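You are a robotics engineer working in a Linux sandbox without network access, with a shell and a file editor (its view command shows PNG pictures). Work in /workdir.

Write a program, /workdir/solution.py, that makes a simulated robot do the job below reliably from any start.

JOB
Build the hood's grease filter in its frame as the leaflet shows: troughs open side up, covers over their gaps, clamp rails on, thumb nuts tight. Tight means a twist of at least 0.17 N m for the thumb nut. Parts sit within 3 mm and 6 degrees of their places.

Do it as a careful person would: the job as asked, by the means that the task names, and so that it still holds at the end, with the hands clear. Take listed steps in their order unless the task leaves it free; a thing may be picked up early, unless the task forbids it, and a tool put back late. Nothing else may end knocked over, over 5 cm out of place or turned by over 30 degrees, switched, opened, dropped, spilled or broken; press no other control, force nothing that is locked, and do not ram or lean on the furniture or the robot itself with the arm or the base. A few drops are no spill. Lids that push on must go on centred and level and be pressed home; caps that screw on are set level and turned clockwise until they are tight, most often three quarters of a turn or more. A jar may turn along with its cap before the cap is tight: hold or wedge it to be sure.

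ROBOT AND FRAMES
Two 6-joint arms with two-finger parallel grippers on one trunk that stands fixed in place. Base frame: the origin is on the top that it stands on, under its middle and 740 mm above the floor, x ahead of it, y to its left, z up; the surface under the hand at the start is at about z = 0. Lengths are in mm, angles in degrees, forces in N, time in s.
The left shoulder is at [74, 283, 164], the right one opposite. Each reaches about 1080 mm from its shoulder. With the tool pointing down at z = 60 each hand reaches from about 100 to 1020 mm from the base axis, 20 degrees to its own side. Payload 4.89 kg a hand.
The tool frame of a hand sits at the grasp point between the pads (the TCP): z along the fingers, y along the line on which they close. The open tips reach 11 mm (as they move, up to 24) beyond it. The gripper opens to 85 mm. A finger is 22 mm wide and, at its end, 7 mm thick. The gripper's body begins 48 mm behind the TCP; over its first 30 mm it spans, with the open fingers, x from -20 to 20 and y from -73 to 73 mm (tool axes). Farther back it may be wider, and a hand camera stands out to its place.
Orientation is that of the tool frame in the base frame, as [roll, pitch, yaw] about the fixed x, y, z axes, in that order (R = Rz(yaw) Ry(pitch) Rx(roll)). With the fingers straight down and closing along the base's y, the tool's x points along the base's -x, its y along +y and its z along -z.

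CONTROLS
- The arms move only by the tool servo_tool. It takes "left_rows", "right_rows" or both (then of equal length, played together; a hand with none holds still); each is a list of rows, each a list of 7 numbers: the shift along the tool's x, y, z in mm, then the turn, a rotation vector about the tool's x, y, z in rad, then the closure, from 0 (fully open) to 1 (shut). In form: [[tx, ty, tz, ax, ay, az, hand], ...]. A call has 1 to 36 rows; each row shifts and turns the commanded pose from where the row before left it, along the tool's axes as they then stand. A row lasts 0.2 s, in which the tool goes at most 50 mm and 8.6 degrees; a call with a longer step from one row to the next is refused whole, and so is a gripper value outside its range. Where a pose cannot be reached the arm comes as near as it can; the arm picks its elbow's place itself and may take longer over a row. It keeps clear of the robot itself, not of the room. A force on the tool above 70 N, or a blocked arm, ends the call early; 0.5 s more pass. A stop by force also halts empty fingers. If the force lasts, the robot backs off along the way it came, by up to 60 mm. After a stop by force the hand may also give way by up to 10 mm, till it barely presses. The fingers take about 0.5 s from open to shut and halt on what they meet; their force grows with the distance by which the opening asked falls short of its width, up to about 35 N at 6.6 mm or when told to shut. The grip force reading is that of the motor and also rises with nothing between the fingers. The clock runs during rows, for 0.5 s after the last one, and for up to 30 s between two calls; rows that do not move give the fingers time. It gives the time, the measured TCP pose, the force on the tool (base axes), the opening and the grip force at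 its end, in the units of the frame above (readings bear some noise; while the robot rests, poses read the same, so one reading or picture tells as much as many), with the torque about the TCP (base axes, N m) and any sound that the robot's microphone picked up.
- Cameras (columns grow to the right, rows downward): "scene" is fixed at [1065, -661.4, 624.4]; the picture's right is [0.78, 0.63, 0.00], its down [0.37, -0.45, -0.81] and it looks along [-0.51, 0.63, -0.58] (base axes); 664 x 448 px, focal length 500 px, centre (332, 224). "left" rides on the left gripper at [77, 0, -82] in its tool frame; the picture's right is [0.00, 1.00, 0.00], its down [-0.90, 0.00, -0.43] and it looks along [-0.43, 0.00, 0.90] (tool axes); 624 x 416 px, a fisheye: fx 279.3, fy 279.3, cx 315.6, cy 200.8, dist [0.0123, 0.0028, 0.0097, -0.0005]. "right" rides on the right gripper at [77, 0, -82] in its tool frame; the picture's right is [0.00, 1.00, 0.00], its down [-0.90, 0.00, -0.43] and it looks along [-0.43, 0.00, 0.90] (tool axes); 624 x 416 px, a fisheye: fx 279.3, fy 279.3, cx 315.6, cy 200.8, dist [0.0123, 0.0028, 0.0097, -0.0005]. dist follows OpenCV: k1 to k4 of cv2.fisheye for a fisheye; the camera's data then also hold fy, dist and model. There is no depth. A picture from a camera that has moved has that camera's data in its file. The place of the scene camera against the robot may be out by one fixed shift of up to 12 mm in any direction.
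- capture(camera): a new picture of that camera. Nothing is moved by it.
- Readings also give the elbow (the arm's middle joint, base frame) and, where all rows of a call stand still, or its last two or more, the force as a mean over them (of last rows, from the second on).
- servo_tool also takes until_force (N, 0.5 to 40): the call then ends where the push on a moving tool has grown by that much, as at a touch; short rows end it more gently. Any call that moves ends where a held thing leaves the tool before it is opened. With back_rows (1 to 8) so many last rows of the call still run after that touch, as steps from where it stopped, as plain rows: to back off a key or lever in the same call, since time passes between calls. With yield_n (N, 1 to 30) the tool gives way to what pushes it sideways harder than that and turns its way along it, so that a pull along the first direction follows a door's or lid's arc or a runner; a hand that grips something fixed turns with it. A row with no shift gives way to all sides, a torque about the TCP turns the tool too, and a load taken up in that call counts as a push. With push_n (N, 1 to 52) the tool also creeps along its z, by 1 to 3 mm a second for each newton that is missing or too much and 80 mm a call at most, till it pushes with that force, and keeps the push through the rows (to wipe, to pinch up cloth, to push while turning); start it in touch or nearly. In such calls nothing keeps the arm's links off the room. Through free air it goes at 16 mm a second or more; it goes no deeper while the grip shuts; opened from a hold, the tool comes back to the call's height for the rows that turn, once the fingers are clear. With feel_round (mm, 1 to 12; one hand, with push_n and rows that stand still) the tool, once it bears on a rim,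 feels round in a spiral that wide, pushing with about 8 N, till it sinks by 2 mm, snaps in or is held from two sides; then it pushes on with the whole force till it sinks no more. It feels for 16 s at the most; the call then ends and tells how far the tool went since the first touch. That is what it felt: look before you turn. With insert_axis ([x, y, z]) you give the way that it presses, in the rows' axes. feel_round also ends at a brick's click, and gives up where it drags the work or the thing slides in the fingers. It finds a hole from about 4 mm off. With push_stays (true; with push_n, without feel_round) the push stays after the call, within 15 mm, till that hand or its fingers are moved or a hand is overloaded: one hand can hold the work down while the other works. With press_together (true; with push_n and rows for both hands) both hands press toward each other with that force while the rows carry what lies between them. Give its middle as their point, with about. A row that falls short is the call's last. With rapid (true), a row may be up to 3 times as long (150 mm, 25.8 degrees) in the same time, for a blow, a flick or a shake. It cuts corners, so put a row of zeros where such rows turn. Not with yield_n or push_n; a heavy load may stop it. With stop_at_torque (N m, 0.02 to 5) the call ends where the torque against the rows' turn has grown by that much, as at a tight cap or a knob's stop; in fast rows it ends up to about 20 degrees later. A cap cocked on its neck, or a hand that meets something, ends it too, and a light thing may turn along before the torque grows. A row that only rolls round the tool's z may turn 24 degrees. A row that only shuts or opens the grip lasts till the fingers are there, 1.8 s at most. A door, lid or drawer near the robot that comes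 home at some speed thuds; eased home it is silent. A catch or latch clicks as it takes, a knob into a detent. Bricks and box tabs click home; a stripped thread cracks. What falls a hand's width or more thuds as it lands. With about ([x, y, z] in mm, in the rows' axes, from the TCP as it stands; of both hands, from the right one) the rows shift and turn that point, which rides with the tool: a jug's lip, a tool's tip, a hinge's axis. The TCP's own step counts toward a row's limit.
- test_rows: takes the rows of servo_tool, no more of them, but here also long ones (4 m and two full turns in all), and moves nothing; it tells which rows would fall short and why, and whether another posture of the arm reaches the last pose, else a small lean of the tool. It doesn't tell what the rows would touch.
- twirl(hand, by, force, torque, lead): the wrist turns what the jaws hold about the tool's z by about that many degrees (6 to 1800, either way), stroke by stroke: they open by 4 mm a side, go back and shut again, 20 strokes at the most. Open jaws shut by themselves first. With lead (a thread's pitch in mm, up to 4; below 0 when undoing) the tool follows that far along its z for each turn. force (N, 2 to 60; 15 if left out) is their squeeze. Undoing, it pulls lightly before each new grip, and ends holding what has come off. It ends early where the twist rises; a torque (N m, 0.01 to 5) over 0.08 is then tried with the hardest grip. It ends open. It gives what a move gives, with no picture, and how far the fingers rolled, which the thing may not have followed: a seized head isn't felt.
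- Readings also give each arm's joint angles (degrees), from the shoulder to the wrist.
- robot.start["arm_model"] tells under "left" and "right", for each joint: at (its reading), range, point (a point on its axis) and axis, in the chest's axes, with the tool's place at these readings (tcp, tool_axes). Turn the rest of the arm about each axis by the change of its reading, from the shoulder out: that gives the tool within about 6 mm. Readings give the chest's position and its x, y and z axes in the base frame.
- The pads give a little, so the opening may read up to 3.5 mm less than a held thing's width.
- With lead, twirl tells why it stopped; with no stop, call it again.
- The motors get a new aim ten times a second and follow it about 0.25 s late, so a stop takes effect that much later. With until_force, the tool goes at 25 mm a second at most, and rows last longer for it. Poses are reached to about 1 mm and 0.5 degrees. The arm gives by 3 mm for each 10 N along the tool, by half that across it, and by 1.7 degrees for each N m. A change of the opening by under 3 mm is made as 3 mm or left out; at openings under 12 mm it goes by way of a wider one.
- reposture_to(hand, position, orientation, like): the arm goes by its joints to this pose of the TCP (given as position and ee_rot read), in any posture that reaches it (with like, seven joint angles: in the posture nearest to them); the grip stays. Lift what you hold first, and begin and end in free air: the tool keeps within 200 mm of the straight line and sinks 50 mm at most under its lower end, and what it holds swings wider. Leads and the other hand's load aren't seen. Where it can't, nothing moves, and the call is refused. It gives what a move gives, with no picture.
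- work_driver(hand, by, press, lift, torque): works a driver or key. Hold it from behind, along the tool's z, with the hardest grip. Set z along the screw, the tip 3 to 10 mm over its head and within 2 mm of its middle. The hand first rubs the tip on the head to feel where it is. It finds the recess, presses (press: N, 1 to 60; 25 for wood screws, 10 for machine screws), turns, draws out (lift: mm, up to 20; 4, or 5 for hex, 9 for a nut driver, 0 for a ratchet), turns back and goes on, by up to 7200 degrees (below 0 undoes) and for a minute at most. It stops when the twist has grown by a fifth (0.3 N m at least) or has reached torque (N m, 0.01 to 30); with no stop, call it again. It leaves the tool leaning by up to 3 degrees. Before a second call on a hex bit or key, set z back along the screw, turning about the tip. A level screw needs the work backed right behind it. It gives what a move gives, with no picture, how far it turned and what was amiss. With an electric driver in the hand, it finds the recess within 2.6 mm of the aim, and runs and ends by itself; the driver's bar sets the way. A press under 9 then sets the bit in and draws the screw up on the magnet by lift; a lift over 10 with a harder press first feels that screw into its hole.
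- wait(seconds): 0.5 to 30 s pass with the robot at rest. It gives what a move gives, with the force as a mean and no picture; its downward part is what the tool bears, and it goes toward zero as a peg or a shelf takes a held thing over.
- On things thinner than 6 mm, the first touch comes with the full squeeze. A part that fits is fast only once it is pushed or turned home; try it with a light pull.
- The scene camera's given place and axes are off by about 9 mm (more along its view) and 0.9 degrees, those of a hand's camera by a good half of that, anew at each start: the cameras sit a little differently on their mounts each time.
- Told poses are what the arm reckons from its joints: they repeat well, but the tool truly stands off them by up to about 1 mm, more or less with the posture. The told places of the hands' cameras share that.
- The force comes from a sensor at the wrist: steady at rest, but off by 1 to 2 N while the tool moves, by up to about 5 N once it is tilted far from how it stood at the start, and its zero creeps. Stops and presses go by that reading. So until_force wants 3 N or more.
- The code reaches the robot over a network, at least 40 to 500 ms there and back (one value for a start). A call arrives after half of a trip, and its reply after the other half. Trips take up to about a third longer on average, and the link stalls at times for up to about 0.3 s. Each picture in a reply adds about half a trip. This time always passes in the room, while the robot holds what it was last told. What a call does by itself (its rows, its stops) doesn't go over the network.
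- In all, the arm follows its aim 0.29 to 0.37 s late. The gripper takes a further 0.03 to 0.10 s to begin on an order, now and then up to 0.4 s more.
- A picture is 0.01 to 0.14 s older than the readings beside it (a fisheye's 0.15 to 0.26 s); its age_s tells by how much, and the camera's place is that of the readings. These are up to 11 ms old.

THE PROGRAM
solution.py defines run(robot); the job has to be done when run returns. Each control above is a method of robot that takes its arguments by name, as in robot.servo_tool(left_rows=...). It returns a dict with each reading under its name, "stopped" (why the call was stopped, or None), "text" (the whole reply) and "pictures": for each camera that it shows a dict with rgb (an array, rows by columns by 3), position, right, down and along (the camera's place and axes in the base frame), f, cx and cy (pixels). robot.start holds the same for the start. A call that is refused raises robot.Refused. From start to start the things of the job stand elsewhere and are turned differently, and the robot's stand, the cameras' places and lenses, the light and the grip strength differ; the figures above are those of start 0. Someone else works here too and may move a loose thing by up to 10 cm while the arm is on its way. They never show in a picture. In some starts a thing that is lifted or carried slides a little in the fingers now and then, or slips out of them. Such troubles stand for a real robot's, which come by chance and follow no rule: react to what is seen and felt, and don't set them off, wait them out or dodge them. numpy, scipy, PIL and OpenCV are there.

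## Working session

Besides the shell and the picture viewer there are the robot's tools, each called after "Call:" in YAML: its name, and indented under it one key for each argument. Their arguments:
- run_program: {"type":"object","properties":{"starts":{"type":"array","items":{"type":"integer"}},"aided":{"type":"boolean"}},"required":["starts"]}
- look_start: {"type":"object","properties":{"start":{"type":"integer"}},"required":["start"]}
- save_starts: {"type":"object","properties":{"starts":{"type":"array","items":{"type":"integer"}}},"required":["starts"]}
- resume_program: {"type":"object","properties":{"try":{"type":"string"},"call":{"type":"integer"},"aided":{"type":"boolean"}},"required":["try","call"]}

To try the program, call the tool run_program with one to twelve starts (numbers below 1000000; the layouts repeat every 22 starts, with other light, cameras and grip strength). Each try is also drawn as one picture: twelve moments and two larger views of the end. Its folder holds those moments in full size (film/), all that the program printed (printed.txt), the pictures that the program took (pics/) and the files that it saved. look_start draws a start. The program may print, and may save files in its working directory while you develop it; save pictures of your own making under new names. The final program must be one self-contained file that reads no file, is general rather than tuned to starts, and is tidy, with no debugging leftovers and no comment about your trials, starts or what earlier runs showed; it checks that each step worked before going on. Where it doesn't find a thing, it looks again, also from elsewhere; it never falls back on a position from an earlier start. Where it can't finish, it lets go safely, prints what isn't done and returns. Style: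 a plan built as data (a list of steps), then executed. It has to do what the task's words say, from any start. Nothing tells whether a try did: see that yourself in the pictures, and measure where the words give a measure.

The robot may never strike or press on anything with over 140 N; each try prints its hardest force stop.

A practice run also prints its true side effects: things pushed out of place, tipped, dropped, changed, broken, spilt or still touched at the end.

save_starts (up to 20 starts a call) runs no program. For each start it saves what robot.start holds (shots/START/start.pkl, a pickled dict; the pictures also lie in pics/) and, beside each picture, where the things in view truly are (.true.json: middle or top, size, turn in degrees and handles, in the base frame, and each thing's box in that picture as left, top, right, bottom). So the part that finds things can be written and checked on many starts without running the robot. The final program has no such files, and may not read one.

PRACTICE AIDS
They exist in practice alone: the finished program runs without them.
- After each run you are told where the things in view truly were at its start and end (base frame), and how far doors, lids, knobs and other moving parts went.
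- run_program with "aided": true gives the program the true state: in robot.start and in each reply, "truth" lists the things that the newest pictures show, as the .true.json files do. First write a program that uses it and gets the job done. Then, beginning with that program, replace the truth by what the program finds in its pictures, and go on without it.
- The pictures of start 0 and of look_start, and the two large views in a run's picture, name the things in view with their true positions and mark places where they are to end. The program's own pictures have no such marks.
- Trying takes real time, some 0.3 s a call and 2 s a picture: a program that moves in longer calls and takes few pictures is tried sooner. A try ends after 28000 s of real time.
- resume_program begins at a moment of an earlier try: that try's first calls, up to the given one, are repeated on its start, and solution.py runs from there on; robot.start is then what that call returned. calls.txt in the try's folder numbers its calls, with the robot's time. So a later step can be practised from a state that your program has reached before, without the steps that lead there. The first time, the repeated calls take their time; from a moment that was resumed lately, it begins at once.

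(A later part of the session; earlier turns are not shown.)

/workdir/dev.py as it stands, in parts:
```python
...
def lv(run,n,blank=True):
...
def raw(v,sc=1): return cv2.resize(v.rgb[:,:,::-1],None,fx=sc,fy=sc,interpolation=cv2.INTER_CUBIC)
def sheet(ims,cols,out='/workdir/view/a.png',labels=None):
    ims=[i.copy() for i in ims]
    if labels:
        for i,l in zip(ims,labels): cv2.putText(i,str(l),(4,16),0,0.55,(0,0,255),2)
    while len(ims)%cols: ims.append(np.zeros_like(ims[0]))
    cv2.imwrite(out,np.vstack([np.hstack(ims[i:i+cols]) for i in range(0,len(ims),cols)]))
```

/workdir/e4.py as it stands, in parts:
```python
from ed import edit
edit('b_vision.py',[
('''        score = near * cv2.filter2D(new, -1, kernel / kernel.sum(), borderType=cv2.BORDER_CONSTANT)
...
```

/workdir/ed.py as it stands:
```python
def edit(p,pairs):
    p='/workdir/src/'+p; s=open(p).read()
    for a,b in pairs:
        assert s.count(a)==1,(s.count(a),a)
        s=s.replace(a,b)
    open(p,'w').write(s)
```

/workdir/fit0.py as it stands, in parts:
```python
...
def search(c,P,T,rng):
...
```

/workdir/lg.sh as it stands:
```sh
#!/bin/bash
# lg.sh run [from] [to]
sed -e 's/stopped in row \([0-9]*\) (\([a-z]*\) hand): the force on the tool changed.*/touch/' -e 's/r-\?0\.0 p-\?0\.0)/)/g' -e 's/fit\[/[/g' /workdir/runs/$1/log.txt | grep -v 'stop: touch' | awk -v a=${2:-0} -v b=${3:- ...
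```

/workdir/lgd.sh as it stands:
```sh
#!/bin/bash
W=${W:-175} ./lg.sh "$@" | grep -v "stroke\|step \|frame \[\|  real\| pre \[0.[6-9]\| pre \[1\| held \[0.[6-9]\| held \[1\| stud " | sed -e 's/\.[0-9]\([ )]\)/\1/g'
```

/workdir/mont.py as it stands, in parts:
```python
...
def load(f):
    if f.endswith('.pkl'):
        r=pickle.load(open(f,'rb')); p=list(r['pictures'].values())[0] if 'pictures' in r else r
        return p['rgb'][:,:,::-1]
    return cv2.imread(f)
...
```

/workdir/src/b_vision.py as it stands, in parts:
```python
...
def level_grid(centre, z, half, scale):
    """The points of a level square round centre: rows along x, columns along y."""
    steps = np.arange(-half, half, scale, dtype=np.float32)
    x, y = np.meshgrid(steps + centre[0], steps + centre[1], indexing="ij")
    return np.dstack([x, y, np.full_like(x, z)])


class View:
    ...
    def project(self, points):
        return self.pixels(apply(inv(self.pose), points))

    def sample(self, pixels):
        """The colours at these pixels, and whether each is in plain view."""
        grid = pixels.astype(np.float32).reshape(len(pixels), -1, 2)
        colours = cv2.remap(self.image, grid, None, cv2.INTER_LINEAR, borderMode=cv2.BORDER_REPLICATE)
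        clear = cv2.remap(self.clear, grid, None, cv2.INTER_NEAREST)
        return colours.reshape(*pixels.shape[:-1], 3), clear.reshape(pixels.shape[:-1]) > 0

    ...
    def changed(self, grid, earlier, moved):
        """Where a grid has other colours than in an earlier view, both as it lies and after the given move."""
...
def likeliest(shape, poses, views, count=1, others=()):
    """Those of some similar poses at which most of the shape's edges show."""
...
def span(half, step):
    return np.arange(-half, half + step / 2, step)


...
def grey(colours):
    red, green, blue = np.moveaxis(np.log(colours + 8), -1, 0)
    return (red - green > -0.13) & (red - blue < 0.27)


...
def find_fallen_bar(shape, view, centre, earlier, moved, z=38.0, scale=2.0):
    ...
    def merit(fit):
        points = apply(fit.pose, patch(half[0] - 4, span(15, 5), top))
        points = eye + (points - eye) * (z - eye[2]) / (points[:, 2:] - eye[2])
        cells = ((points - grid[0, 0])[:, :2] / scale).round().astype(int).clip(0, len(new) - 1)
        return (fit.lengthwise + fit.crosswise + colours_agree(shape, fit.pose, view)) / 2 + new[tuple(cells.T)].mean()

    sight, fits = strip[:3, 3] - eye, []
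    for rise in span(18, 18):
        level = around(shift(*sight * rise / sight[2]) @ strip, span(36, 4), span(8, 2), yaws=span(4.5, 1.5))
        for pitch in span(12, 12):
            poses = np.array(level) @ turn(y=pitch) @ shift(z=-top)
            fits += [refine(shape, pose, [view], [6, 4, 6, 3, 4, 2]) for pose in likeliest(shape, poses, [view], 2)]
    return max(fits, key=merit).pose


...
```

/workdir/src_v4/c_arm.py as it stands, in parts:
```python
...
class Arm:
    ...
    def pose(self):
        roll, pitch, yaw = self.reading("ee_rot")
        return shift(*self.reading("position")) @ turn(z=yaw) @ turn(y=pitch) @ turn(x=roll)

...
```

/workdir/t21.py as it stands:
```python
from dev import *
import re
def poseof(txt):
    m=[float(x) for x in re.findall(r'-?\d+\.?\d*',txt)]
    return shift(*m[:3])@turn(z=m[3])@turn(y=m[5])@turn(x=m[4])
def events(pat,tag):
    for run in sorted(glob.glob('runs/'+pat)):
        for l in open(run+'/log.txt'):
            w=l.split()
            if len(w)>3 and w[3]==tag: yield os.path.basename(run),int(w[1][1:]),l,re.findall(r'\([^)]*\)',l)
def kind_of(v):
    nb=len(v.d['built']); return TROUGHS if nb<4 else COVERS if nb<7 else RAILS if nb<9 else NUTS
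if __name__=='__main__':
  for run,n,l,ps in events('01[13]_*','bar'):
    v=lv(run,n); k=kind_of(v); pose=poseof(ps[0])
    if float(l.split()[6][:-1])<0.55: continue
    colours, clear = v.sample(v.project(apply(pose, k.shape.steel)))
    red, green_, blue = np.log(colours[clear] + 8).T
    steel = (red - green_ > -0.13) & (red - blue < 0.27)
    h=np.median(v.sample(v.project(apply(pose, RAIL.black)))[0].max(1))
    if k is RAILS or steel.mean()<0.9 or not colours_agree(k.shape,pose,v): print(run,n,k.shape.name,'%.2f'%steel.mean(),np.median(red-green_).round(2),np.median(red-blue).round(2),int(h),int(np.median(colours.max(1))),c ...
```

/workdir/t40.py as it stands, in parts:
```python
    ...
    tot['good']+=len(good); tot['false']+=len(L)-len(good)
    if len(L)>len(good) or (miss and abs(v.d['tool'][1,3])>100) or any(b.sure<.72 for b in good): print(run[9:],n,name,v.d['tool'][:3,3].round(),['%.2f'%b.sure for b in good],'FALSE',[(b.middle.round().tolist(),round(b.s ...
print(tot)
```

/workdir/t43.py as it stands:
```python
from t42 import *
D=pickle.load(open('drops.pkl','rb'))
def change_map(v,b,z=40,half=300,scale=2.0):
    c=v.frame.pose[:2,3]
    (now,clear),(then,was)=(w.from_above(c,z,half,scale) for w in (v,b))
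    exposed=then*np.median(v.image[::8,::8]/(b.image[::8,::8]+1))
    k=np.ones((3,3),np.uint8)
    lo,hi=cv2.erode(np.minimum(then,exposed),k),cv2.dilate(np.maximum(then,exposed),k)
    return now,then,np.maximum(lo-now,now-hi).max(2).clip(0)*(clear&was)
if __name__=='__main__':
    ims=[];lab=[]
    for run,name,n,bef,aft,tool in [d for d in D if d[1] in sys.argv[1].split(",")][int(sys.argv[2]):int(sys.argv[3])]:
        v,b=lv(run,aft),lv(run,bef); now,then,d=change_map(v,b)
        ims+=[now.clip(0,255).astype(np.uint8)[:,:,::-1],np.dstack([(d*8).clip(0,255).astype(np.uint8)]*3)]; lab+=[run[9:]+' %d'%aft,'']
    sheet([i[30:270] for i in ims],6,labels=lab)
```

```bash
cd /workdir && ./lgd.sh 017_start1101 0 9999 | sed -n 30,110p
```

```text
c89 p28 t181 scan
c91 p29 t186 scan troug(376 -281 9 y91 r0 p0)0.86 troug(574 -277 8 y91 r-0 p-0)0.86
c93 p30 t190 bar [0.99 1.00 0.99] (375 -281 8 y91 ) (-287 126 8 y0 )
c100 p31 t200 grip 1.30 40.00
c109 p33 t214 set -0.13 [-0.9, -0.7, 0.9] [0.18, -0.13, 0.01]
c114 p34 t220 bar [0.90 0.88 0.90] (471 7 4 y-89 ) (-0 29 4 y-179 )
c114 p34 t220 down [0.94 0.82 0.93] (0 -0 1 y0 r-0 p0)
c114 p34 t220 DONE trough 3
c119 p36 t231 bar [0.94 1.00 0.94] (573 -277 8 y91 ) (-286 -70 8 y0 )
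c125 p37 t240 grip 0.62 40.00
c132 p39 t252 set 3.25 [-0.2, -0.1, 0.0] [0.11, -0.08, -0.03]
c137 p40 t258 bar [0.95 1.00 0.95] (411 5 4 y90 ) (-0 89 3 y-0 )
c137 p40 t258 down [0.96 1.00 0.96] (0 -0 1 y-0 r-0 p-0)
c137 p40 t258 DONE trough 4
c142 p42 t269 scan cover(374 315 8 y90 r-0 p0)1.00 cover(439 315 8 y90 )1.00 cover(505 315 8 y89 r0 p0)0.99 clamp(647 297 8 y97 r-0 p
c144 p43 t274 bar [0.76 1.00 0.82] (373 315 10 y89 ) (309 124 9 y-0 )
c151 p44 t284 grip 0.74 40.00
c154 p44 t289 INJECT cover 0.64 (522 -3 90 y-89 r180 p0) (-10 -21 90 y179 r-180 p0)
c154 p44 t289 TROUBLE the cover has left the left hand
c157 p45 t294 scan
c159 p46 t298 scan
c161 p47 t302 scan cover(439 314 8 y89 r0 p0)1.00 cover(504 314 8 y89 r0 p0)0.95 clamp(647 297 7 y97 r-0 p0)0.86 clamp(571 314 7 y89.
c163 p48 t307 bar [0.67 1.00 0.75] (439 314 10 y89 ) (308 59 10 y-0 )
c165 p49 t309 pre [0.44 0.94 0.53] (-0 0 -0 y-0 )
c168 p49 t314 grip 0.38 40.00
c177 p51 t328 set -0.74 [-2.0, 0.3, 2.5] [0.16, -0.07, 0.11]
c182 p52 t335 bar [0.93 0.94 0.93] (561 8 13 y-89 ) (0 -59 13 y180 )
c182 p52 t335 down [0.94 0.94 0.94] (0 0 -0 y-0 )
c182 p52 t335 DONE cover 1
c186 p54 t343 bar [0.85 1.00 0.89] (505 315 5 y89 r0 p-3) (308 -6 5 y-0 r0 p-3)
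c188 p55 t347 bar [0.71 0.90 0.76] (505 315 8 y89 ) (308 -6 8 y-0 )
c195 p56 t364 grip 0.46 40.00
c202 p58 t376 set 21.77 [-0.1, 0.0, 1.0] [-0.06, -0.07, 0.01]
c209 p60 t385 set 22.31 [-0.2, 0.0, 0.9] [-0.14, -0.06, 0.03]
c212 p61 t388 held [0.52 0.72 0.55] (3 0 0 y-0 r0 p-6)
c218 p62 t396 set 24.58 [-0.8, 1.0, 2.5] [0.04, 0.02, 0.04]
c227 p64 t407 set 22.80 [-0.3, -0.1, 2.8] [0.03, 0.01, 0.03]
c237 p66 t420 set 26.26 [-1.6, 0.6, 4.1] [0.09, 0.01, 0.07]
c240 p67 t423 held [0.48 0.67 0.53] (-16 0 5 y0 r0 p-7)
c242 p67 t427   stop: stopped in row 2 (left hand): the force on the tool passed its limit at 85 N (the readings are from after the stop); the commanded pose is now the measur
c242 p67 t427 TROUBLE the left arm fell short of [501.  57.  45.]: stopped in row 2 (left hand): the force on the tool passed its limit at 85 N (the readings are from after th
c251 p68 t446 scan cover(506 149 9 y102 r-0 p-0)0.88 clamp(614 415 8 y110 r-0 p0)0.84 cover(583 151 28 y108 r-0 p-1)0.83 cover(623 148 
c253 p69 t450 scan cover(475 103 24 y105 r0 p-14)1.02 cover(486 107 28 y112 r-0 p17)0.81 cover(529 125 30 y101 r-0 p-0)0.72
c255 p70 t456 bar [0.63 1.00 0.72] (479 110 14 y107 r14 p-0) (1 56 14 y0 r14 p-0)
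c255 p70 t456 down [0.15 0.96 0.35] (1 -2 2 y-0 )
c257 p71 t460 bar [0.50 0.95 0.62] (482 111 16 y108 ) (1 53 16 y0 )
c257 p71 t460 down [0.13 0.95 0.34] (-0 -1 1 y-0 r0 p-0)
c257 p71 t460 TROUBLE no cover lies where one was seen
c259 p72 t470 scan clamp(614 415 8 y110 r-0 p0)0.82
c261 p73 t475 scan cover(475 103 24 y105 r0 p-14)0.98 cover(572 138 33 y101 r-1 p12)0.92 cover(528 121 29 y98 r2 p12)0.82 cover(489 111.7
c263 p74 t481 bar [0.22 0.86 0.38] (565 136 39 y106 ) (-0 -33 39 y-1 )
c265 p75 t485 bar [0.52 0.97 0.61] (589 144 6 y107 r-1 p-5) (0 -58 6 y-0 r-1 p-5)
c265 p75 t485 TROUBLE no cover lies where one was seen
c267 p76 t493 scan clamp(614 415 8 y110 r-0 p0)0.83
c269 p77 t497 scan cover(475 103 24 y105 r0 p-14)1.03 cover(571 138 32 y101 r-0 p12)0.96 cover(485 107 28 y112 r-0 p17)0.80 cover(452 100
c271 p78 t502 bar [0.42 0.51 0.47] (506 120 17 y119 ) (2 28 17 y11 )
c273 p79 t506 bar [0.21 0.52 0.29] (509 113 14 y119 ) (-5 27 14 y12 )
c273 p79 t506 down [0.45 0.38 0.43] (-0 0 0 y0 r0 p-0)
c273 p79 t506 TROUBLE no cover lies where one was seen
c275 p80 t516 scan clamp(614 415 7 y110 r-0 p0)0.85
c277 p81 t520 scan cover(473 102 25 y104 r0 p15)0.93 cover(511 118 28 y89 r0 p12)0.72 cover(501 115 23 y117 r13 p3)0.71
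c279 p82 t524 scan clamp(614 415 8 y110 r-0 p0)0.85
c281 p83 t528 scan clamp(615 415 7 y110 r-0 p0)0.86
c283 p84 t531 scan clamp(615 415 7 y110 r-0 p0)0.85
c285 p85 t535 scan cover(594 424 34 y108 r-11 p5)0.96
c287 p86 t539 bar [0.57 0.25 0.52] (604 420 45 y108 r12 p14) (258 -157 45 y0 r12 p14)
c289 p87 t543 bar [0.49 0.50 0.49] (602 413 24 y110 ) (253 -153 24 y2 )
c289 p87 t543 TROUBLE no cover lies where one was seen
c291 p88 t551 scan clamp(614 415 8 y110 r-0 p0)0.85
c293 p89 t555 scan cover(572 138 32 y101 r-0 p12)0.93 cover(528 121 29 y99 r3 p12)0.88 cover(493 109 3 y114 r-13 p1)0.73
c295 p90 t560 scan clamp(614 415 7 y110 r-0 p0)0.86
c297 p91 t563 scan clamp(615 415 7 y110 r-0 p0)0.86
c299 p92 t567 scan clamp(614 414 8 y110 r-0 p0)0.87
c301 p93 t571 scan cover(594 424 34 y108 r-11 p5)0.94 cover(515 411 17 y98 r-13 p3)0.45
c303 p94 t575 scan cover(475 103 24 y105 r0 p-14)1.00 cover(527 121 30 y99 r2 p13)0.80 cover(486 107 28 y112 r-0 p17)0.79 cover(463 103.6
c305 p95 t580 bar [0.95 0.61 0.76] (476 110 17 y101 ) (2 59 17 y-5 )
c305 p95 t580 down [0.40 1.00 0.76] (1 -1 1 y-0 )
c305 p95 t580 DONE cover 2
c309 p97 t586 scan clamp(614 415 7 y110 r-0 p0)0.87
c311 p98 t590 scan clamp(614 415 7 y110 r-0 p0)0.87
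c313 p99 t594 scan clamp(615 415 7 y110 r-0 p0)0.90
```

```bash
cd /workdir && cat > t48.py <<'E'
from t44 import *
ims=[]
for run,a,n in (('017_start1115',8,17),('017_start1107',42,46),('017_start1125',27,31)):
    v,b=lv(run,n),lv(run,a); moved=b.frame.pose@inv(v.frame.pose)
    grid = level_grid(v.frame.pose[:2,3], 38., 300, 2.)
    colours, clear = v.sample(v.project(grid))
    new = np.where(grey(colours), v.changed(grid, b, moved), -1.0 * clear).astype(np.float32)
    ims+=[b.sample(b.project(grid))[0].astype(np.uint8)[:,:,::-1],colours.astype(np.uint8)[:,:,::-1],cv2.cvtColor(((new+1)*127).astype(np.uint8),cv2.COLOR_GRAY2BGR)]
sheet([cv2.resize(i,None,fx=1.3,fy=1.3) for i in ims],3)
E
python3 t48.py
```

```text
(no output)
```

View /workdir/view/a.png

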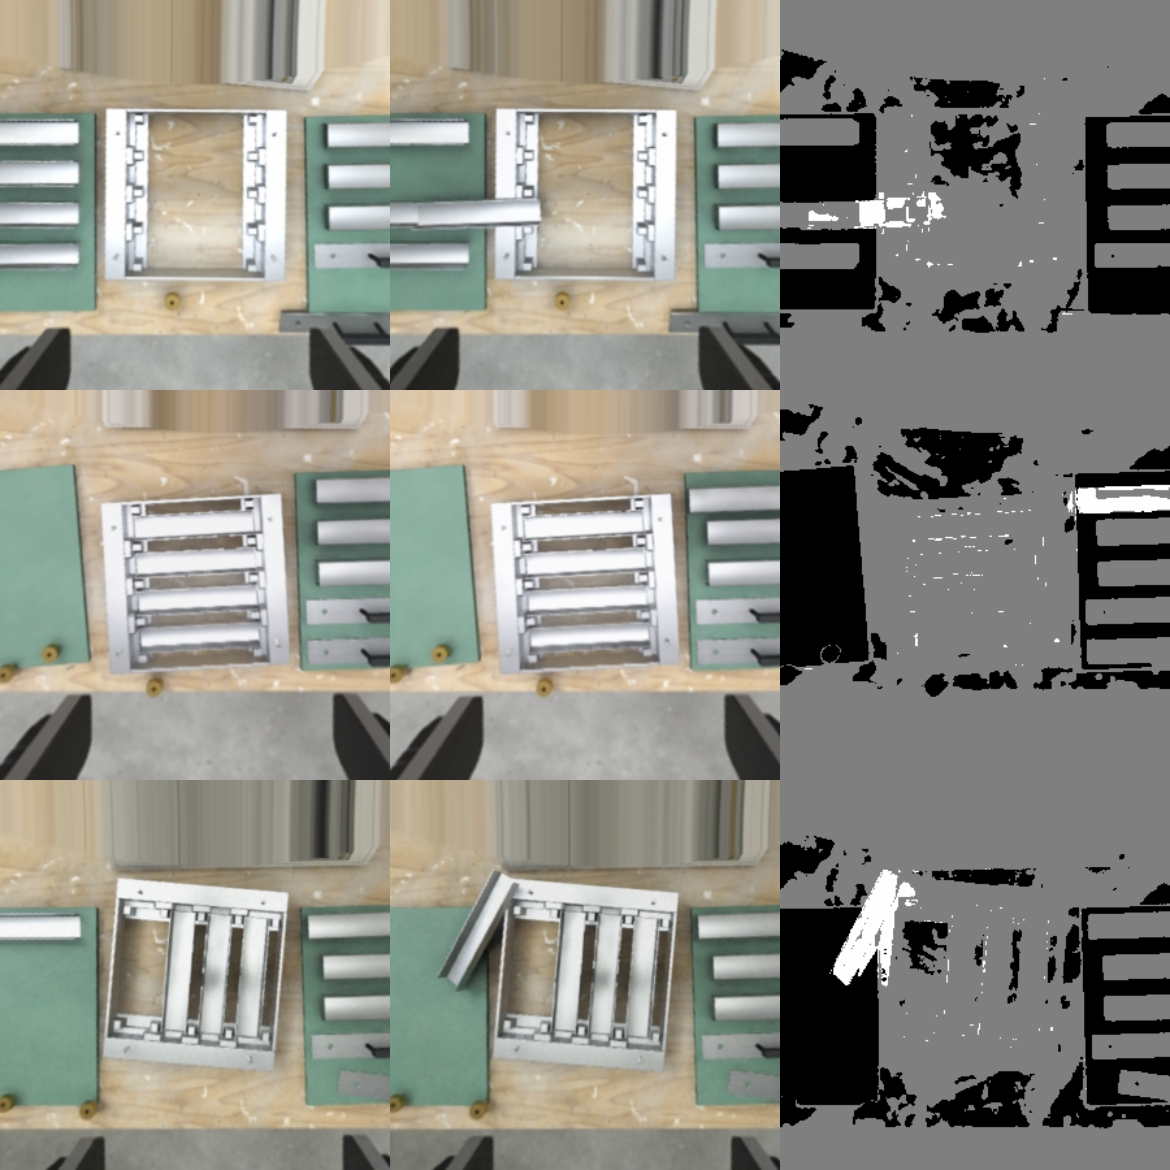

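```bash
cd /workdir && cat > e5.py <<'E'
from ed import edit
edit('b_vision.py',[
('span(36, 4), span(8, 2), yaws=span(4.5, 1.5))','span(52, 4), span(12, 2), yaws=span(4.5, 1.5))'),
('for pose in likeliest(shape, poses, [view], 2)]\n    return max(fits, key=merit).pose','for pose in likeliest(shape, poses, [view], 3)]\n    return max(fits, key=merit).pose'),
])
E
python3 e5.py; sed -i 's/,round(j.newness(b,v),2))/)/' t40.py; (time python3 t47.py '017_*' | grep -v "false 1101") > o1.txt 2>&1 & (cd /workdir; time python3 t40.py '015_*' | tail -30) > o2.txt 2>&1; wait; cat o1.txt o2.txt
```

```text
false 1107 42 46 cover (390.5 250.2 38.5 yaw 92.1 tilt 4.9) [([507.0, 315.0, 17.0], 92.0, 0), ([441.0, 313.0, 17.0], 92.0, 0), ([389.0, 285.0, 17.0], 92.0, 0)] framemove (0.0 0.0 0.0 yaw -0.0 tilt 0.0)
false 1115 8 17 trough (498.0 -90.5 25.5 yaw 95.0 tilt 13.0) [([571.0, -245.0, 17.0], 90.0, 0), ([505.0, -245.0, 17.0], 90.0, 0), ([498.0, -122.0, 40.0], 93.0, 3), ([373.0, -245.0, 17.0], 90.0, 0)] framemove (-0.2 0.5 0.0 yaw -0.0 tilt 0.0)
false 1125 27 31 trough (376.6 -153.6 40.7 yaw 151.8 tilt 2.1) [([382.0, -172.0, 32.0], 149.0, 14)] framemove (0.0 0.0 0.0 yaw -0.0 tilt 0.0)
Counter({'hit': 96, 'none': 33, 'false': 15})

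real	2m11.002s
user	2m8.234s
sys	0m2.828s
1103 9 trough [ 509. -300.  300.] ['0.98', '0.93', '0.91', '0.86'] FALSE [([478.0, -291.0, 15.0], np.float64(0.5))] miss []
1103 34 cover [510. 300. 298.] ['1.00', '1.00', '0.99'] FALSE [([405.0, 284.0, 15.0], np.float64(0.66))] miss []
1106 43 cover [519.  39. 300.] [] FALSE [([495.0, -139.0, 21.0], np.float64(0.53))] miss [[505.0, 315.0, 17.0], [378.0, 346.0, 17.0]]
1109 25 trough [520.  40. 300.] ['0.60'] FALSE [] miss [[508.0, -316.0, 17.0]]
1109 29 trough [520.  40. 300.] [] FALSE [([557.0, -269.0, 45.0], 0.6)] miss [[566.0, -297.0, 17.0], [508.0, -316.0, 17.0]]
1109 84 rail [450. 300. 300.] ['0.65'] FALSE [] miss []
1109 88 rail [510. 300. 301.] ['0.64'] FALSE [] miss []
1109 90 rail [450. 299. 300.] ['0.65'] FALSE [] miss []
1114 34 cover [509. 299. 301.] ['1.00', '0.99', '0.99'] FALSE [([444.0, 196.0, 17.0], np.float64(0.61))] miss []
1116 9 trough [ 508. -300.  299.] ['0.99', '0.95', '0.92', '0.90'] FALSE [([474.0, -293.0, 12.0], np.float64(0.45))] miss []
1116 24 trough [521.  40. 301.] ['0.60'] FALSE [] miss [[571.0, -295.0, 17.0]]
1119 9 trough [ 509. -300.  300.] ['0.94', '0.89', '0.88', '0.87', '0.66'] FALSE [] miss []
1119 56 cover [521.  40. 300.] [] FALSE [([486.0, 134.0, 5.0], 1.3)] miss [[505.0, 315.0, 17.0], [439.0, 315.0, 17.0], [372.0, 315.0, 17.0]]
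1119 64 cover [520.  40. 300.] [] FALSE [([485.0, 133.0, 7.0], 1.3)] miss [[505.0, 315.0, 17.0], [439.0, 315.0, 17.0], [372.0, 315.0, 17.0]]
1119 68 cover [520.  40. 300.] [] FALSE [([477.0, 129.0, 25.0], 1.3)] miss [[505.0, 315.0, 17.0], [439.0, 315.0, 17.0], [372.0, 315.0, 17.0]]
1119 72 cover [520.  40. 300.] [] FALSE [([470.0, 125.0, 43.0], 1.3)] miss [[505.0, 315.0, 17.0], [439.0, 315.0, 17.0], [372.0, 315.0, 17.0]]
Counter({'good': 120, 'false': 10})

real	0m59.190s
user	0m58.076s
sys	0m0.484s
```

```bash
cd /workdir && ./lgd.sh 015_start1119 0 9999 | sed -n 28,75p; cat > t49.py <<'E'
from t21 import *
sheet([raw(lv('015_start1119',n)) for n in (48,52,56,64)],2)
E
python3 t49.py
```

```text
c106 p31 t190 grip 0.57 39.90
c114 p33 t205 set 1.64 [-0.2, 0.7, 0.8] [-0.2, 0.01, 0.01]
c119 p34 t211 bar [0.97 1.00 0.97] (358 15 5 y85 ) (0 90 4 y0 )
c119 p34 t211 down [0.98 0.91 0.98] (0 0 0 y0 r-0 p0)
c119 p34 t211 DONE trough 4
c124 p36 t223 scan cover(372 314 8 y90 )1.00 cover(438 314 8 y90 )1.00 cover(504 314 8 y89 r-0 p0)1.00 clamp(637 314 6 y90 r0 p0)0.91 c
c126 p37 t228 bar [0.81 1.00 0.86] (372 315 10 y90 ) (300 101 9 y4 )
c133 p38 t238 grip 0.48 39.90
c134 p38 t240   stop: stopped in row 3 (left hand): the held thing left the tool; the commanded pose is now the measured one
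c134 p38 t240 TROUBLE the cover has left the left hand
c137 p39 t245 scan cover(371 314 8 y90 r-0 p-0)1.00 cover(438 314 8 y89 )1.00 cover(503 314 8 y90 )0.96 clamp(571 314 6 y90 r0 p0)0.88
c139 p40 t249 scan cover(560 -1 19 y85 r0 p-0)1.25
c141 p41 t255 bar [0.51 1.00 0.63] (559 -2 15 y85 ) (-1 -111 15 y0 )
c143 p42 t258 pre [0.19 0.25 0.22] (0 0 0 y-0 )
c143 p42 t258 TROUBLE the cover is not where it was
c146 p43 t264 scan cover(371 314 8 y90 r-0 p0)1.00 cover(438 315 8 y90 )1.00 cover(503 315 8 y89 r-0 p0)0.94 clamp(571 315 7 y90 r0 p
c148 p44 t268 scan cover(560 -1 19 y85 r0 p-0)1.26
c150 p45 t274 bar [0.50 1.00 0.62] (559 -2 15 y85 ) (-1 -111 15 y0 )
c152 p46 t277 pre [0.49 1.00 0.58] (0 0 0 y0 )
c154 p46 t281 grip 0.51 32.70
c155 p46 t283 TROUBLE the cover is not well in the fingers
c159 p47 t290 scan
c161 p48 t294 scan cover(559 -1 14 y85 r0 p0)1.29 cover(419 36 32 y85 r-0 p-0)1.16 cover(473 31 32 y85 r0 p-0)1.12 cover(529 26 32 y8
c163 p49 t300 bar [0.73 0.97 0.79] (476 19 29 y85 ) (14 -29 29 y0 )
c165 p50 t307 TROUBLE the cover is not where it was
c169 p51 t314 scan
c171 p52 t318 scan cover(560 -1 20 y85 r0 p-0)1.28 cover(509 7 1 y85 r0 p-0)1.13 cover(473 31 32 y85 r0 p-0)1.09 cover(537 -9 -1 y84.
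c173 p53 t324 bar [0.94 0.69 0.89] (511 11 -0 y85 r10 p2) (8 -64 -1 y0 r10 p2)
c173 p53 t324 down [0.25 0.94 0.49] (0 0 0 y0 r-0 p0)
c175 p54 t328 bar [0.93 0.75 0.92] (504 2 0 y85 r-19 p-0) (-0 -58 -0 y0 r-19 p-0)
c175 p54 t328 down [0.31 0.96 0.55] (0 0 1 y-0 r-0 p0)
c176 p54 t337   stop: stopped in row 18 (left hand): the force on the tool passed its limit at 70 N (the readings are from after the stop); the commanded pose is now the measu
c176 p54 t337 TROUBLE the left arm fell short of [491.  28.  44.]: stopped in row 18 (left hand): the force on the tool passed its limit at 70 N (the readings are from after t
c179 p55 t343 scan
c181 p56 t347 scan cover(560 -2 20 y85 r0 p-0)1.43 cover(529 26 32 y85 )1.23 cover(472 2 8 y85 )1.18 cover(390 16 1 y85 r-13 p-0)1.00 c
c183 p57 t353 bar [0.83 0.86 0.84] (535 8 35 y85 ) (7 -89 35 y-0 )
c188 p58 t361 grip 0.63 31.20
c189 p58 t362 TROUBLE the cover is not well in the fingers
c192 p59 t367 scan
c194 p60 t371 scan cover(473 8 4 y85 r0 p-0)1.31 cover(559 -1 14 y85 r0 p0)1.27 cover(507 7 1 y85 r0 p-0)1.03
c196 p61 t377 bar [1.00 1.00 1.00] (476 11 -0 y85 ) (7 -29 -0 y0 )
c198 p62 t382 bar [1.00 1.00 1.00] (473 4 -6 y85 ) (0 -27 -6 y-0 )
c198 p62 t382 down [0.47 0.69 0.53] (0 0 0 y0 r0 p-0)
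c198 p62 t382 TROUBLE no cover lies where one was seen
c200 p63 t392 scan
c202 p64 t396 scan cover(559 -1 14 y85 r0 p0)1.24 cover(472 31 32 y85 r0 p0)1.17 cover(529 -1 6 y88 r2 p-10)1.11 cover(505 5 24 y87.2
c204 p65 t402 bar [1.00 0.91 0.95] (532 -9 6 y86 ) (-9 -86 6 y0 )
c206 p66 t406 bar [1.00 1.00 1.00] (529 0 -6 y86 ) (0 -84 -6 y0 )
```

View /workdir/view/a.png

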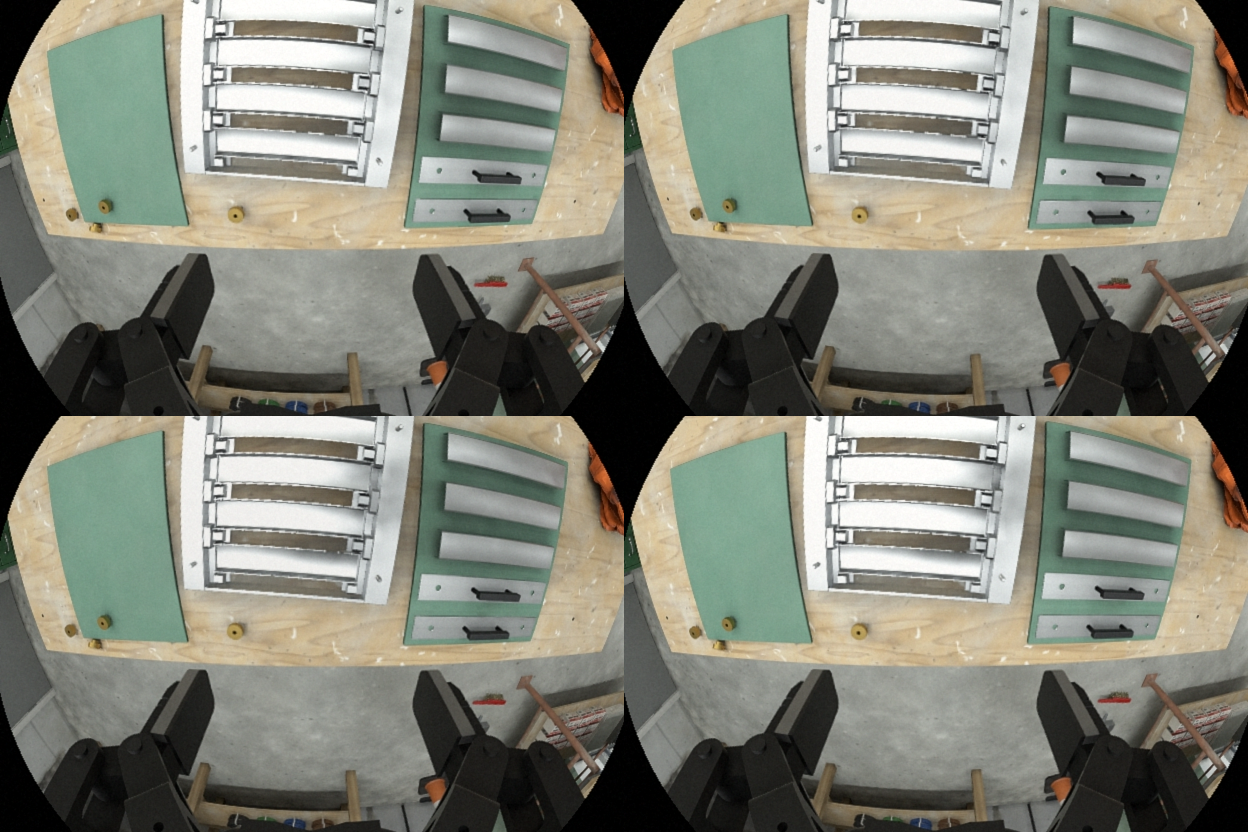

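```bash
cd /workdir && cat > t50.py <<'E'
from t21 import *
rows=[]
for run in sorted(glob.glob('runs/01[3-7]_*')):
    L=[l for l in open(run+'/log.txt') if l.startswith('c')]
    for i,l in enumerate(L):
        w=l.split()
        if w[3]=='down' and i+1<len(L):
            nums=lambda s:[float(x) for x in re.search(r'fit\[([^\]]*)\]',s).group(1).split()]
            d,b=nums(l),nums(L[i-1]); n=int(w[1][1:])
            v=pickle.load(open(run+'/v%03d.pkl'%n,'rb'))
            nb=len(v['built']); name='trough' if nb<4 else 'cover' if nb<7 else 'rail'
            acc='DONE' in L[i+1]
            p=poseof(re.findall(r'\([^)]*\)',L[i-1])[0])
            T=[t for t in v['truth'] or [] if name in t['name'] and 'board' not in t['name']]
            t=min(T,key=lambda t:norm(np.array(t['centre'][:2])-p[:2,3])) if T else None
            rows.append((name,acc,d,b,run[5:],n,t and (t['centre'][2],t['tilt'])))
for name in ('trough','cover','rail'):
    R=[r for r in rows if r[0]==name and r[1]]
    print(name,len(R))
    for r in sorted(R,key=lambda r:r[2][0]-r[3][0])[:7]: print('  ',r)
    print('  rejected'); 
    for r in [r for r in rows if r[0]==name and not r[1] and r[2][2]>0.45]: print('  ',r)
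E
python3 t50.py
```

```text
Traceback (most recent call last):
  File "/workdir/t50.py", line 4, in <module>
    L=[l for l in open(run+'/log.txt') if l.startswith('c')]
                  ~~~~^^^^^^^^^^^^^^^^
FileNotFoundError: [Errno 2] No such file or directory: 'runs/014_start14/log.txt'
```

```bash
cd /workdir && sed -i "s/01\[3-7\]_/01[357]_/" t50.py && python3 t50.py
```

```text
trough 96
   ('trough', True, [0.83, 0.94, 0.84], [0.84, 0.94, 0.85], '017_start1104', 19, (12.0, 0))
   ('trough', True, [0.92, 0.91, 0.92], [0.93, 1.0, 0.93], '017_start1113', 36, (12.0, 0))
   ('trough', True, [0.84, 0.97, 0.85], [0.85, 1.0, 0.86], '017_start1125', 14, (12.0, 0))
   ('trough', True, [0.97, 0.94, 0.97], [0.97, 0.94, 0.97], '015_start1100', 20, (12.0, 0))
   ('trough', True, [0.88, 0.76, 0.87], [0.88, 0.82, 0.87], '015_start1106', 26, (12.0, 0))
   ('trough', True, [0.88, 1.0, 0.89], [0.88, 1.0, 0.88], '015_start1109', 45, (12.0, 0))
   ('trough', True, [0.99, 1.0, 0.99], [0.99, 1.0, 0.99], '015_start1112', 26, (12.0, 0))
  rejected
cover 59
   ('cover', True, [0.4, 1.0, 0.76], [0.95, 0.61, 0.76], '017_start1101', 95, (31.0, 8))
   ('cover', True, [0.55, 0.4, 0.51], [0.66, 0.7, 0.67], '017_start1101', 103, (23.0, 0))
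   ('cover', True, [0.89, 0.92, 0.9], [0.91, 0.89, 0.9], '015_start1106', 49, (23.0, 0))
   ('cover', True, [0.89, 1.0, 0.92], [0.91, 1.0, 0.93], '017_start1125', 56, (23.0, 0))
   ('cover', True, [0.9, 1.0, 0.92], [0.91, 1.0, 0.93], '015_start1109', 57, (23.0, 0))
   ('cover', True, [0.95, 0.97, 0.96], [0.96, 1.0, 0.97], '015_start1110', 46, (23.0, 0))
   ('cover', True, [0.89, 0.94, 0.9], [0.9, 0.92, 0.9], '015_start1111', 49, (23.0, 0))
  rejected
   ('cover', False, [0.25, 0.94, 0.49], [0.94, 0.69, 0.89], '015_start1119', 53, (17.0, 0))
   ('cover', False, [0.31, 0.96, 0.55], [0.93, 0.75, 0.92], '015_start1119', 54, (17.0, 0))
   ('cover', False, [0.47, 0.69, 0.53], [1.0, 1.0, 1.0], '015_start1119', 62, (17.0, 0))
   ('cover', False, [0.54, 1.0, 0.71], [1.0, 1.0, 1.0], '015_start1119', 66, (17.0, 0))
rail 33
   ('rail', True, [0.65, 0.66, 0.66], [0.76, 0.64, 0.73], '015_start1100', 57, (50.0, 0))
   ('rail', True, [0.74, 0.51, 0.66], [0.81, 0.57, 0.74], '015_start1116', 66, (50.0, 0))
   ('rail', True, [0.69, 0.59, 0.65], [0.74, 0.52, 0.66], '017_start1125', 83, (50.0, 0))
   ('rail', True, [0.72, 0.56, 0.66], [0.73, 0.53, 0.66], '015_start1109', 98, (50.0, 0))
   ('rail', True, [0.71, 0.48, 0.63], [0.72, 0.65, 0.7], '015_start1118', 67, (50.0, 0))
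   ('rail', True, [0.8, 0.56, 0.71], [0.8, 0.58, 0.72], '015_start1105', 67, (50.0, 0))
   ('rail', True, [0.7, 0.63, 0.68], [0.7, 0.6, 0.66], '015_start1109', 80, (50.0, 0))
  rejected
   ('rail', False, [0.8, 0.56, 0.71], [0.77, 0.57, 0.7], '015_start1103', 58, (50.0, 0))
   ('rail', False, [0.65, 0.57, 0.63], [0.57, 0.58, 0.57], '015_start1106', 61, (50.0, 0))
   ('rail', False, [0.78, 0.51, 0.68], [0.68, 0.53, 0.63], '015_start1109', 76, (50.0, 0))
   ('rail', False, [0.73, 0.58, 0.68], [0.68, 0.55, 0.63], '015_start1110', 58, (50.0, 0))
   ('rail', False, [0.73, 0.63, 0.7], [0.69, 0.62, 0.67], '015_start1114', 57, (50.0, 0))
   ('rail', False, [0.72, 0.62, 0.68], [0.72, 0.68, 0.71], '015_start1116', 62, (50.0, 0))
   ('rail', False, [0.66, 0.66, 0.66], [0.69, 0.65, 0.67], '015_start1118', 63, (50.0, 0))
   ('rail', False, [0.71, 0.61, 0.68], [0.69, 0.61, 0.66], '017_start1102', 79, (50.0, 0))
   ('rail', False, [0.7, 0.57, 0.65], [0.67, 0.53, 0.62], '017_start1113', 81, (50.0, 0))
   ('rail', False, [0.73, 0.53, 0.66], [0.73, 0.48, 0.64], '017_start1117', 105, (50.0, 0))
   ('rail', False, [0.76, 0.63, 0.71], [0.72, 0.51, 0.65], '017_start1125', 79, (52.0, 1))
```

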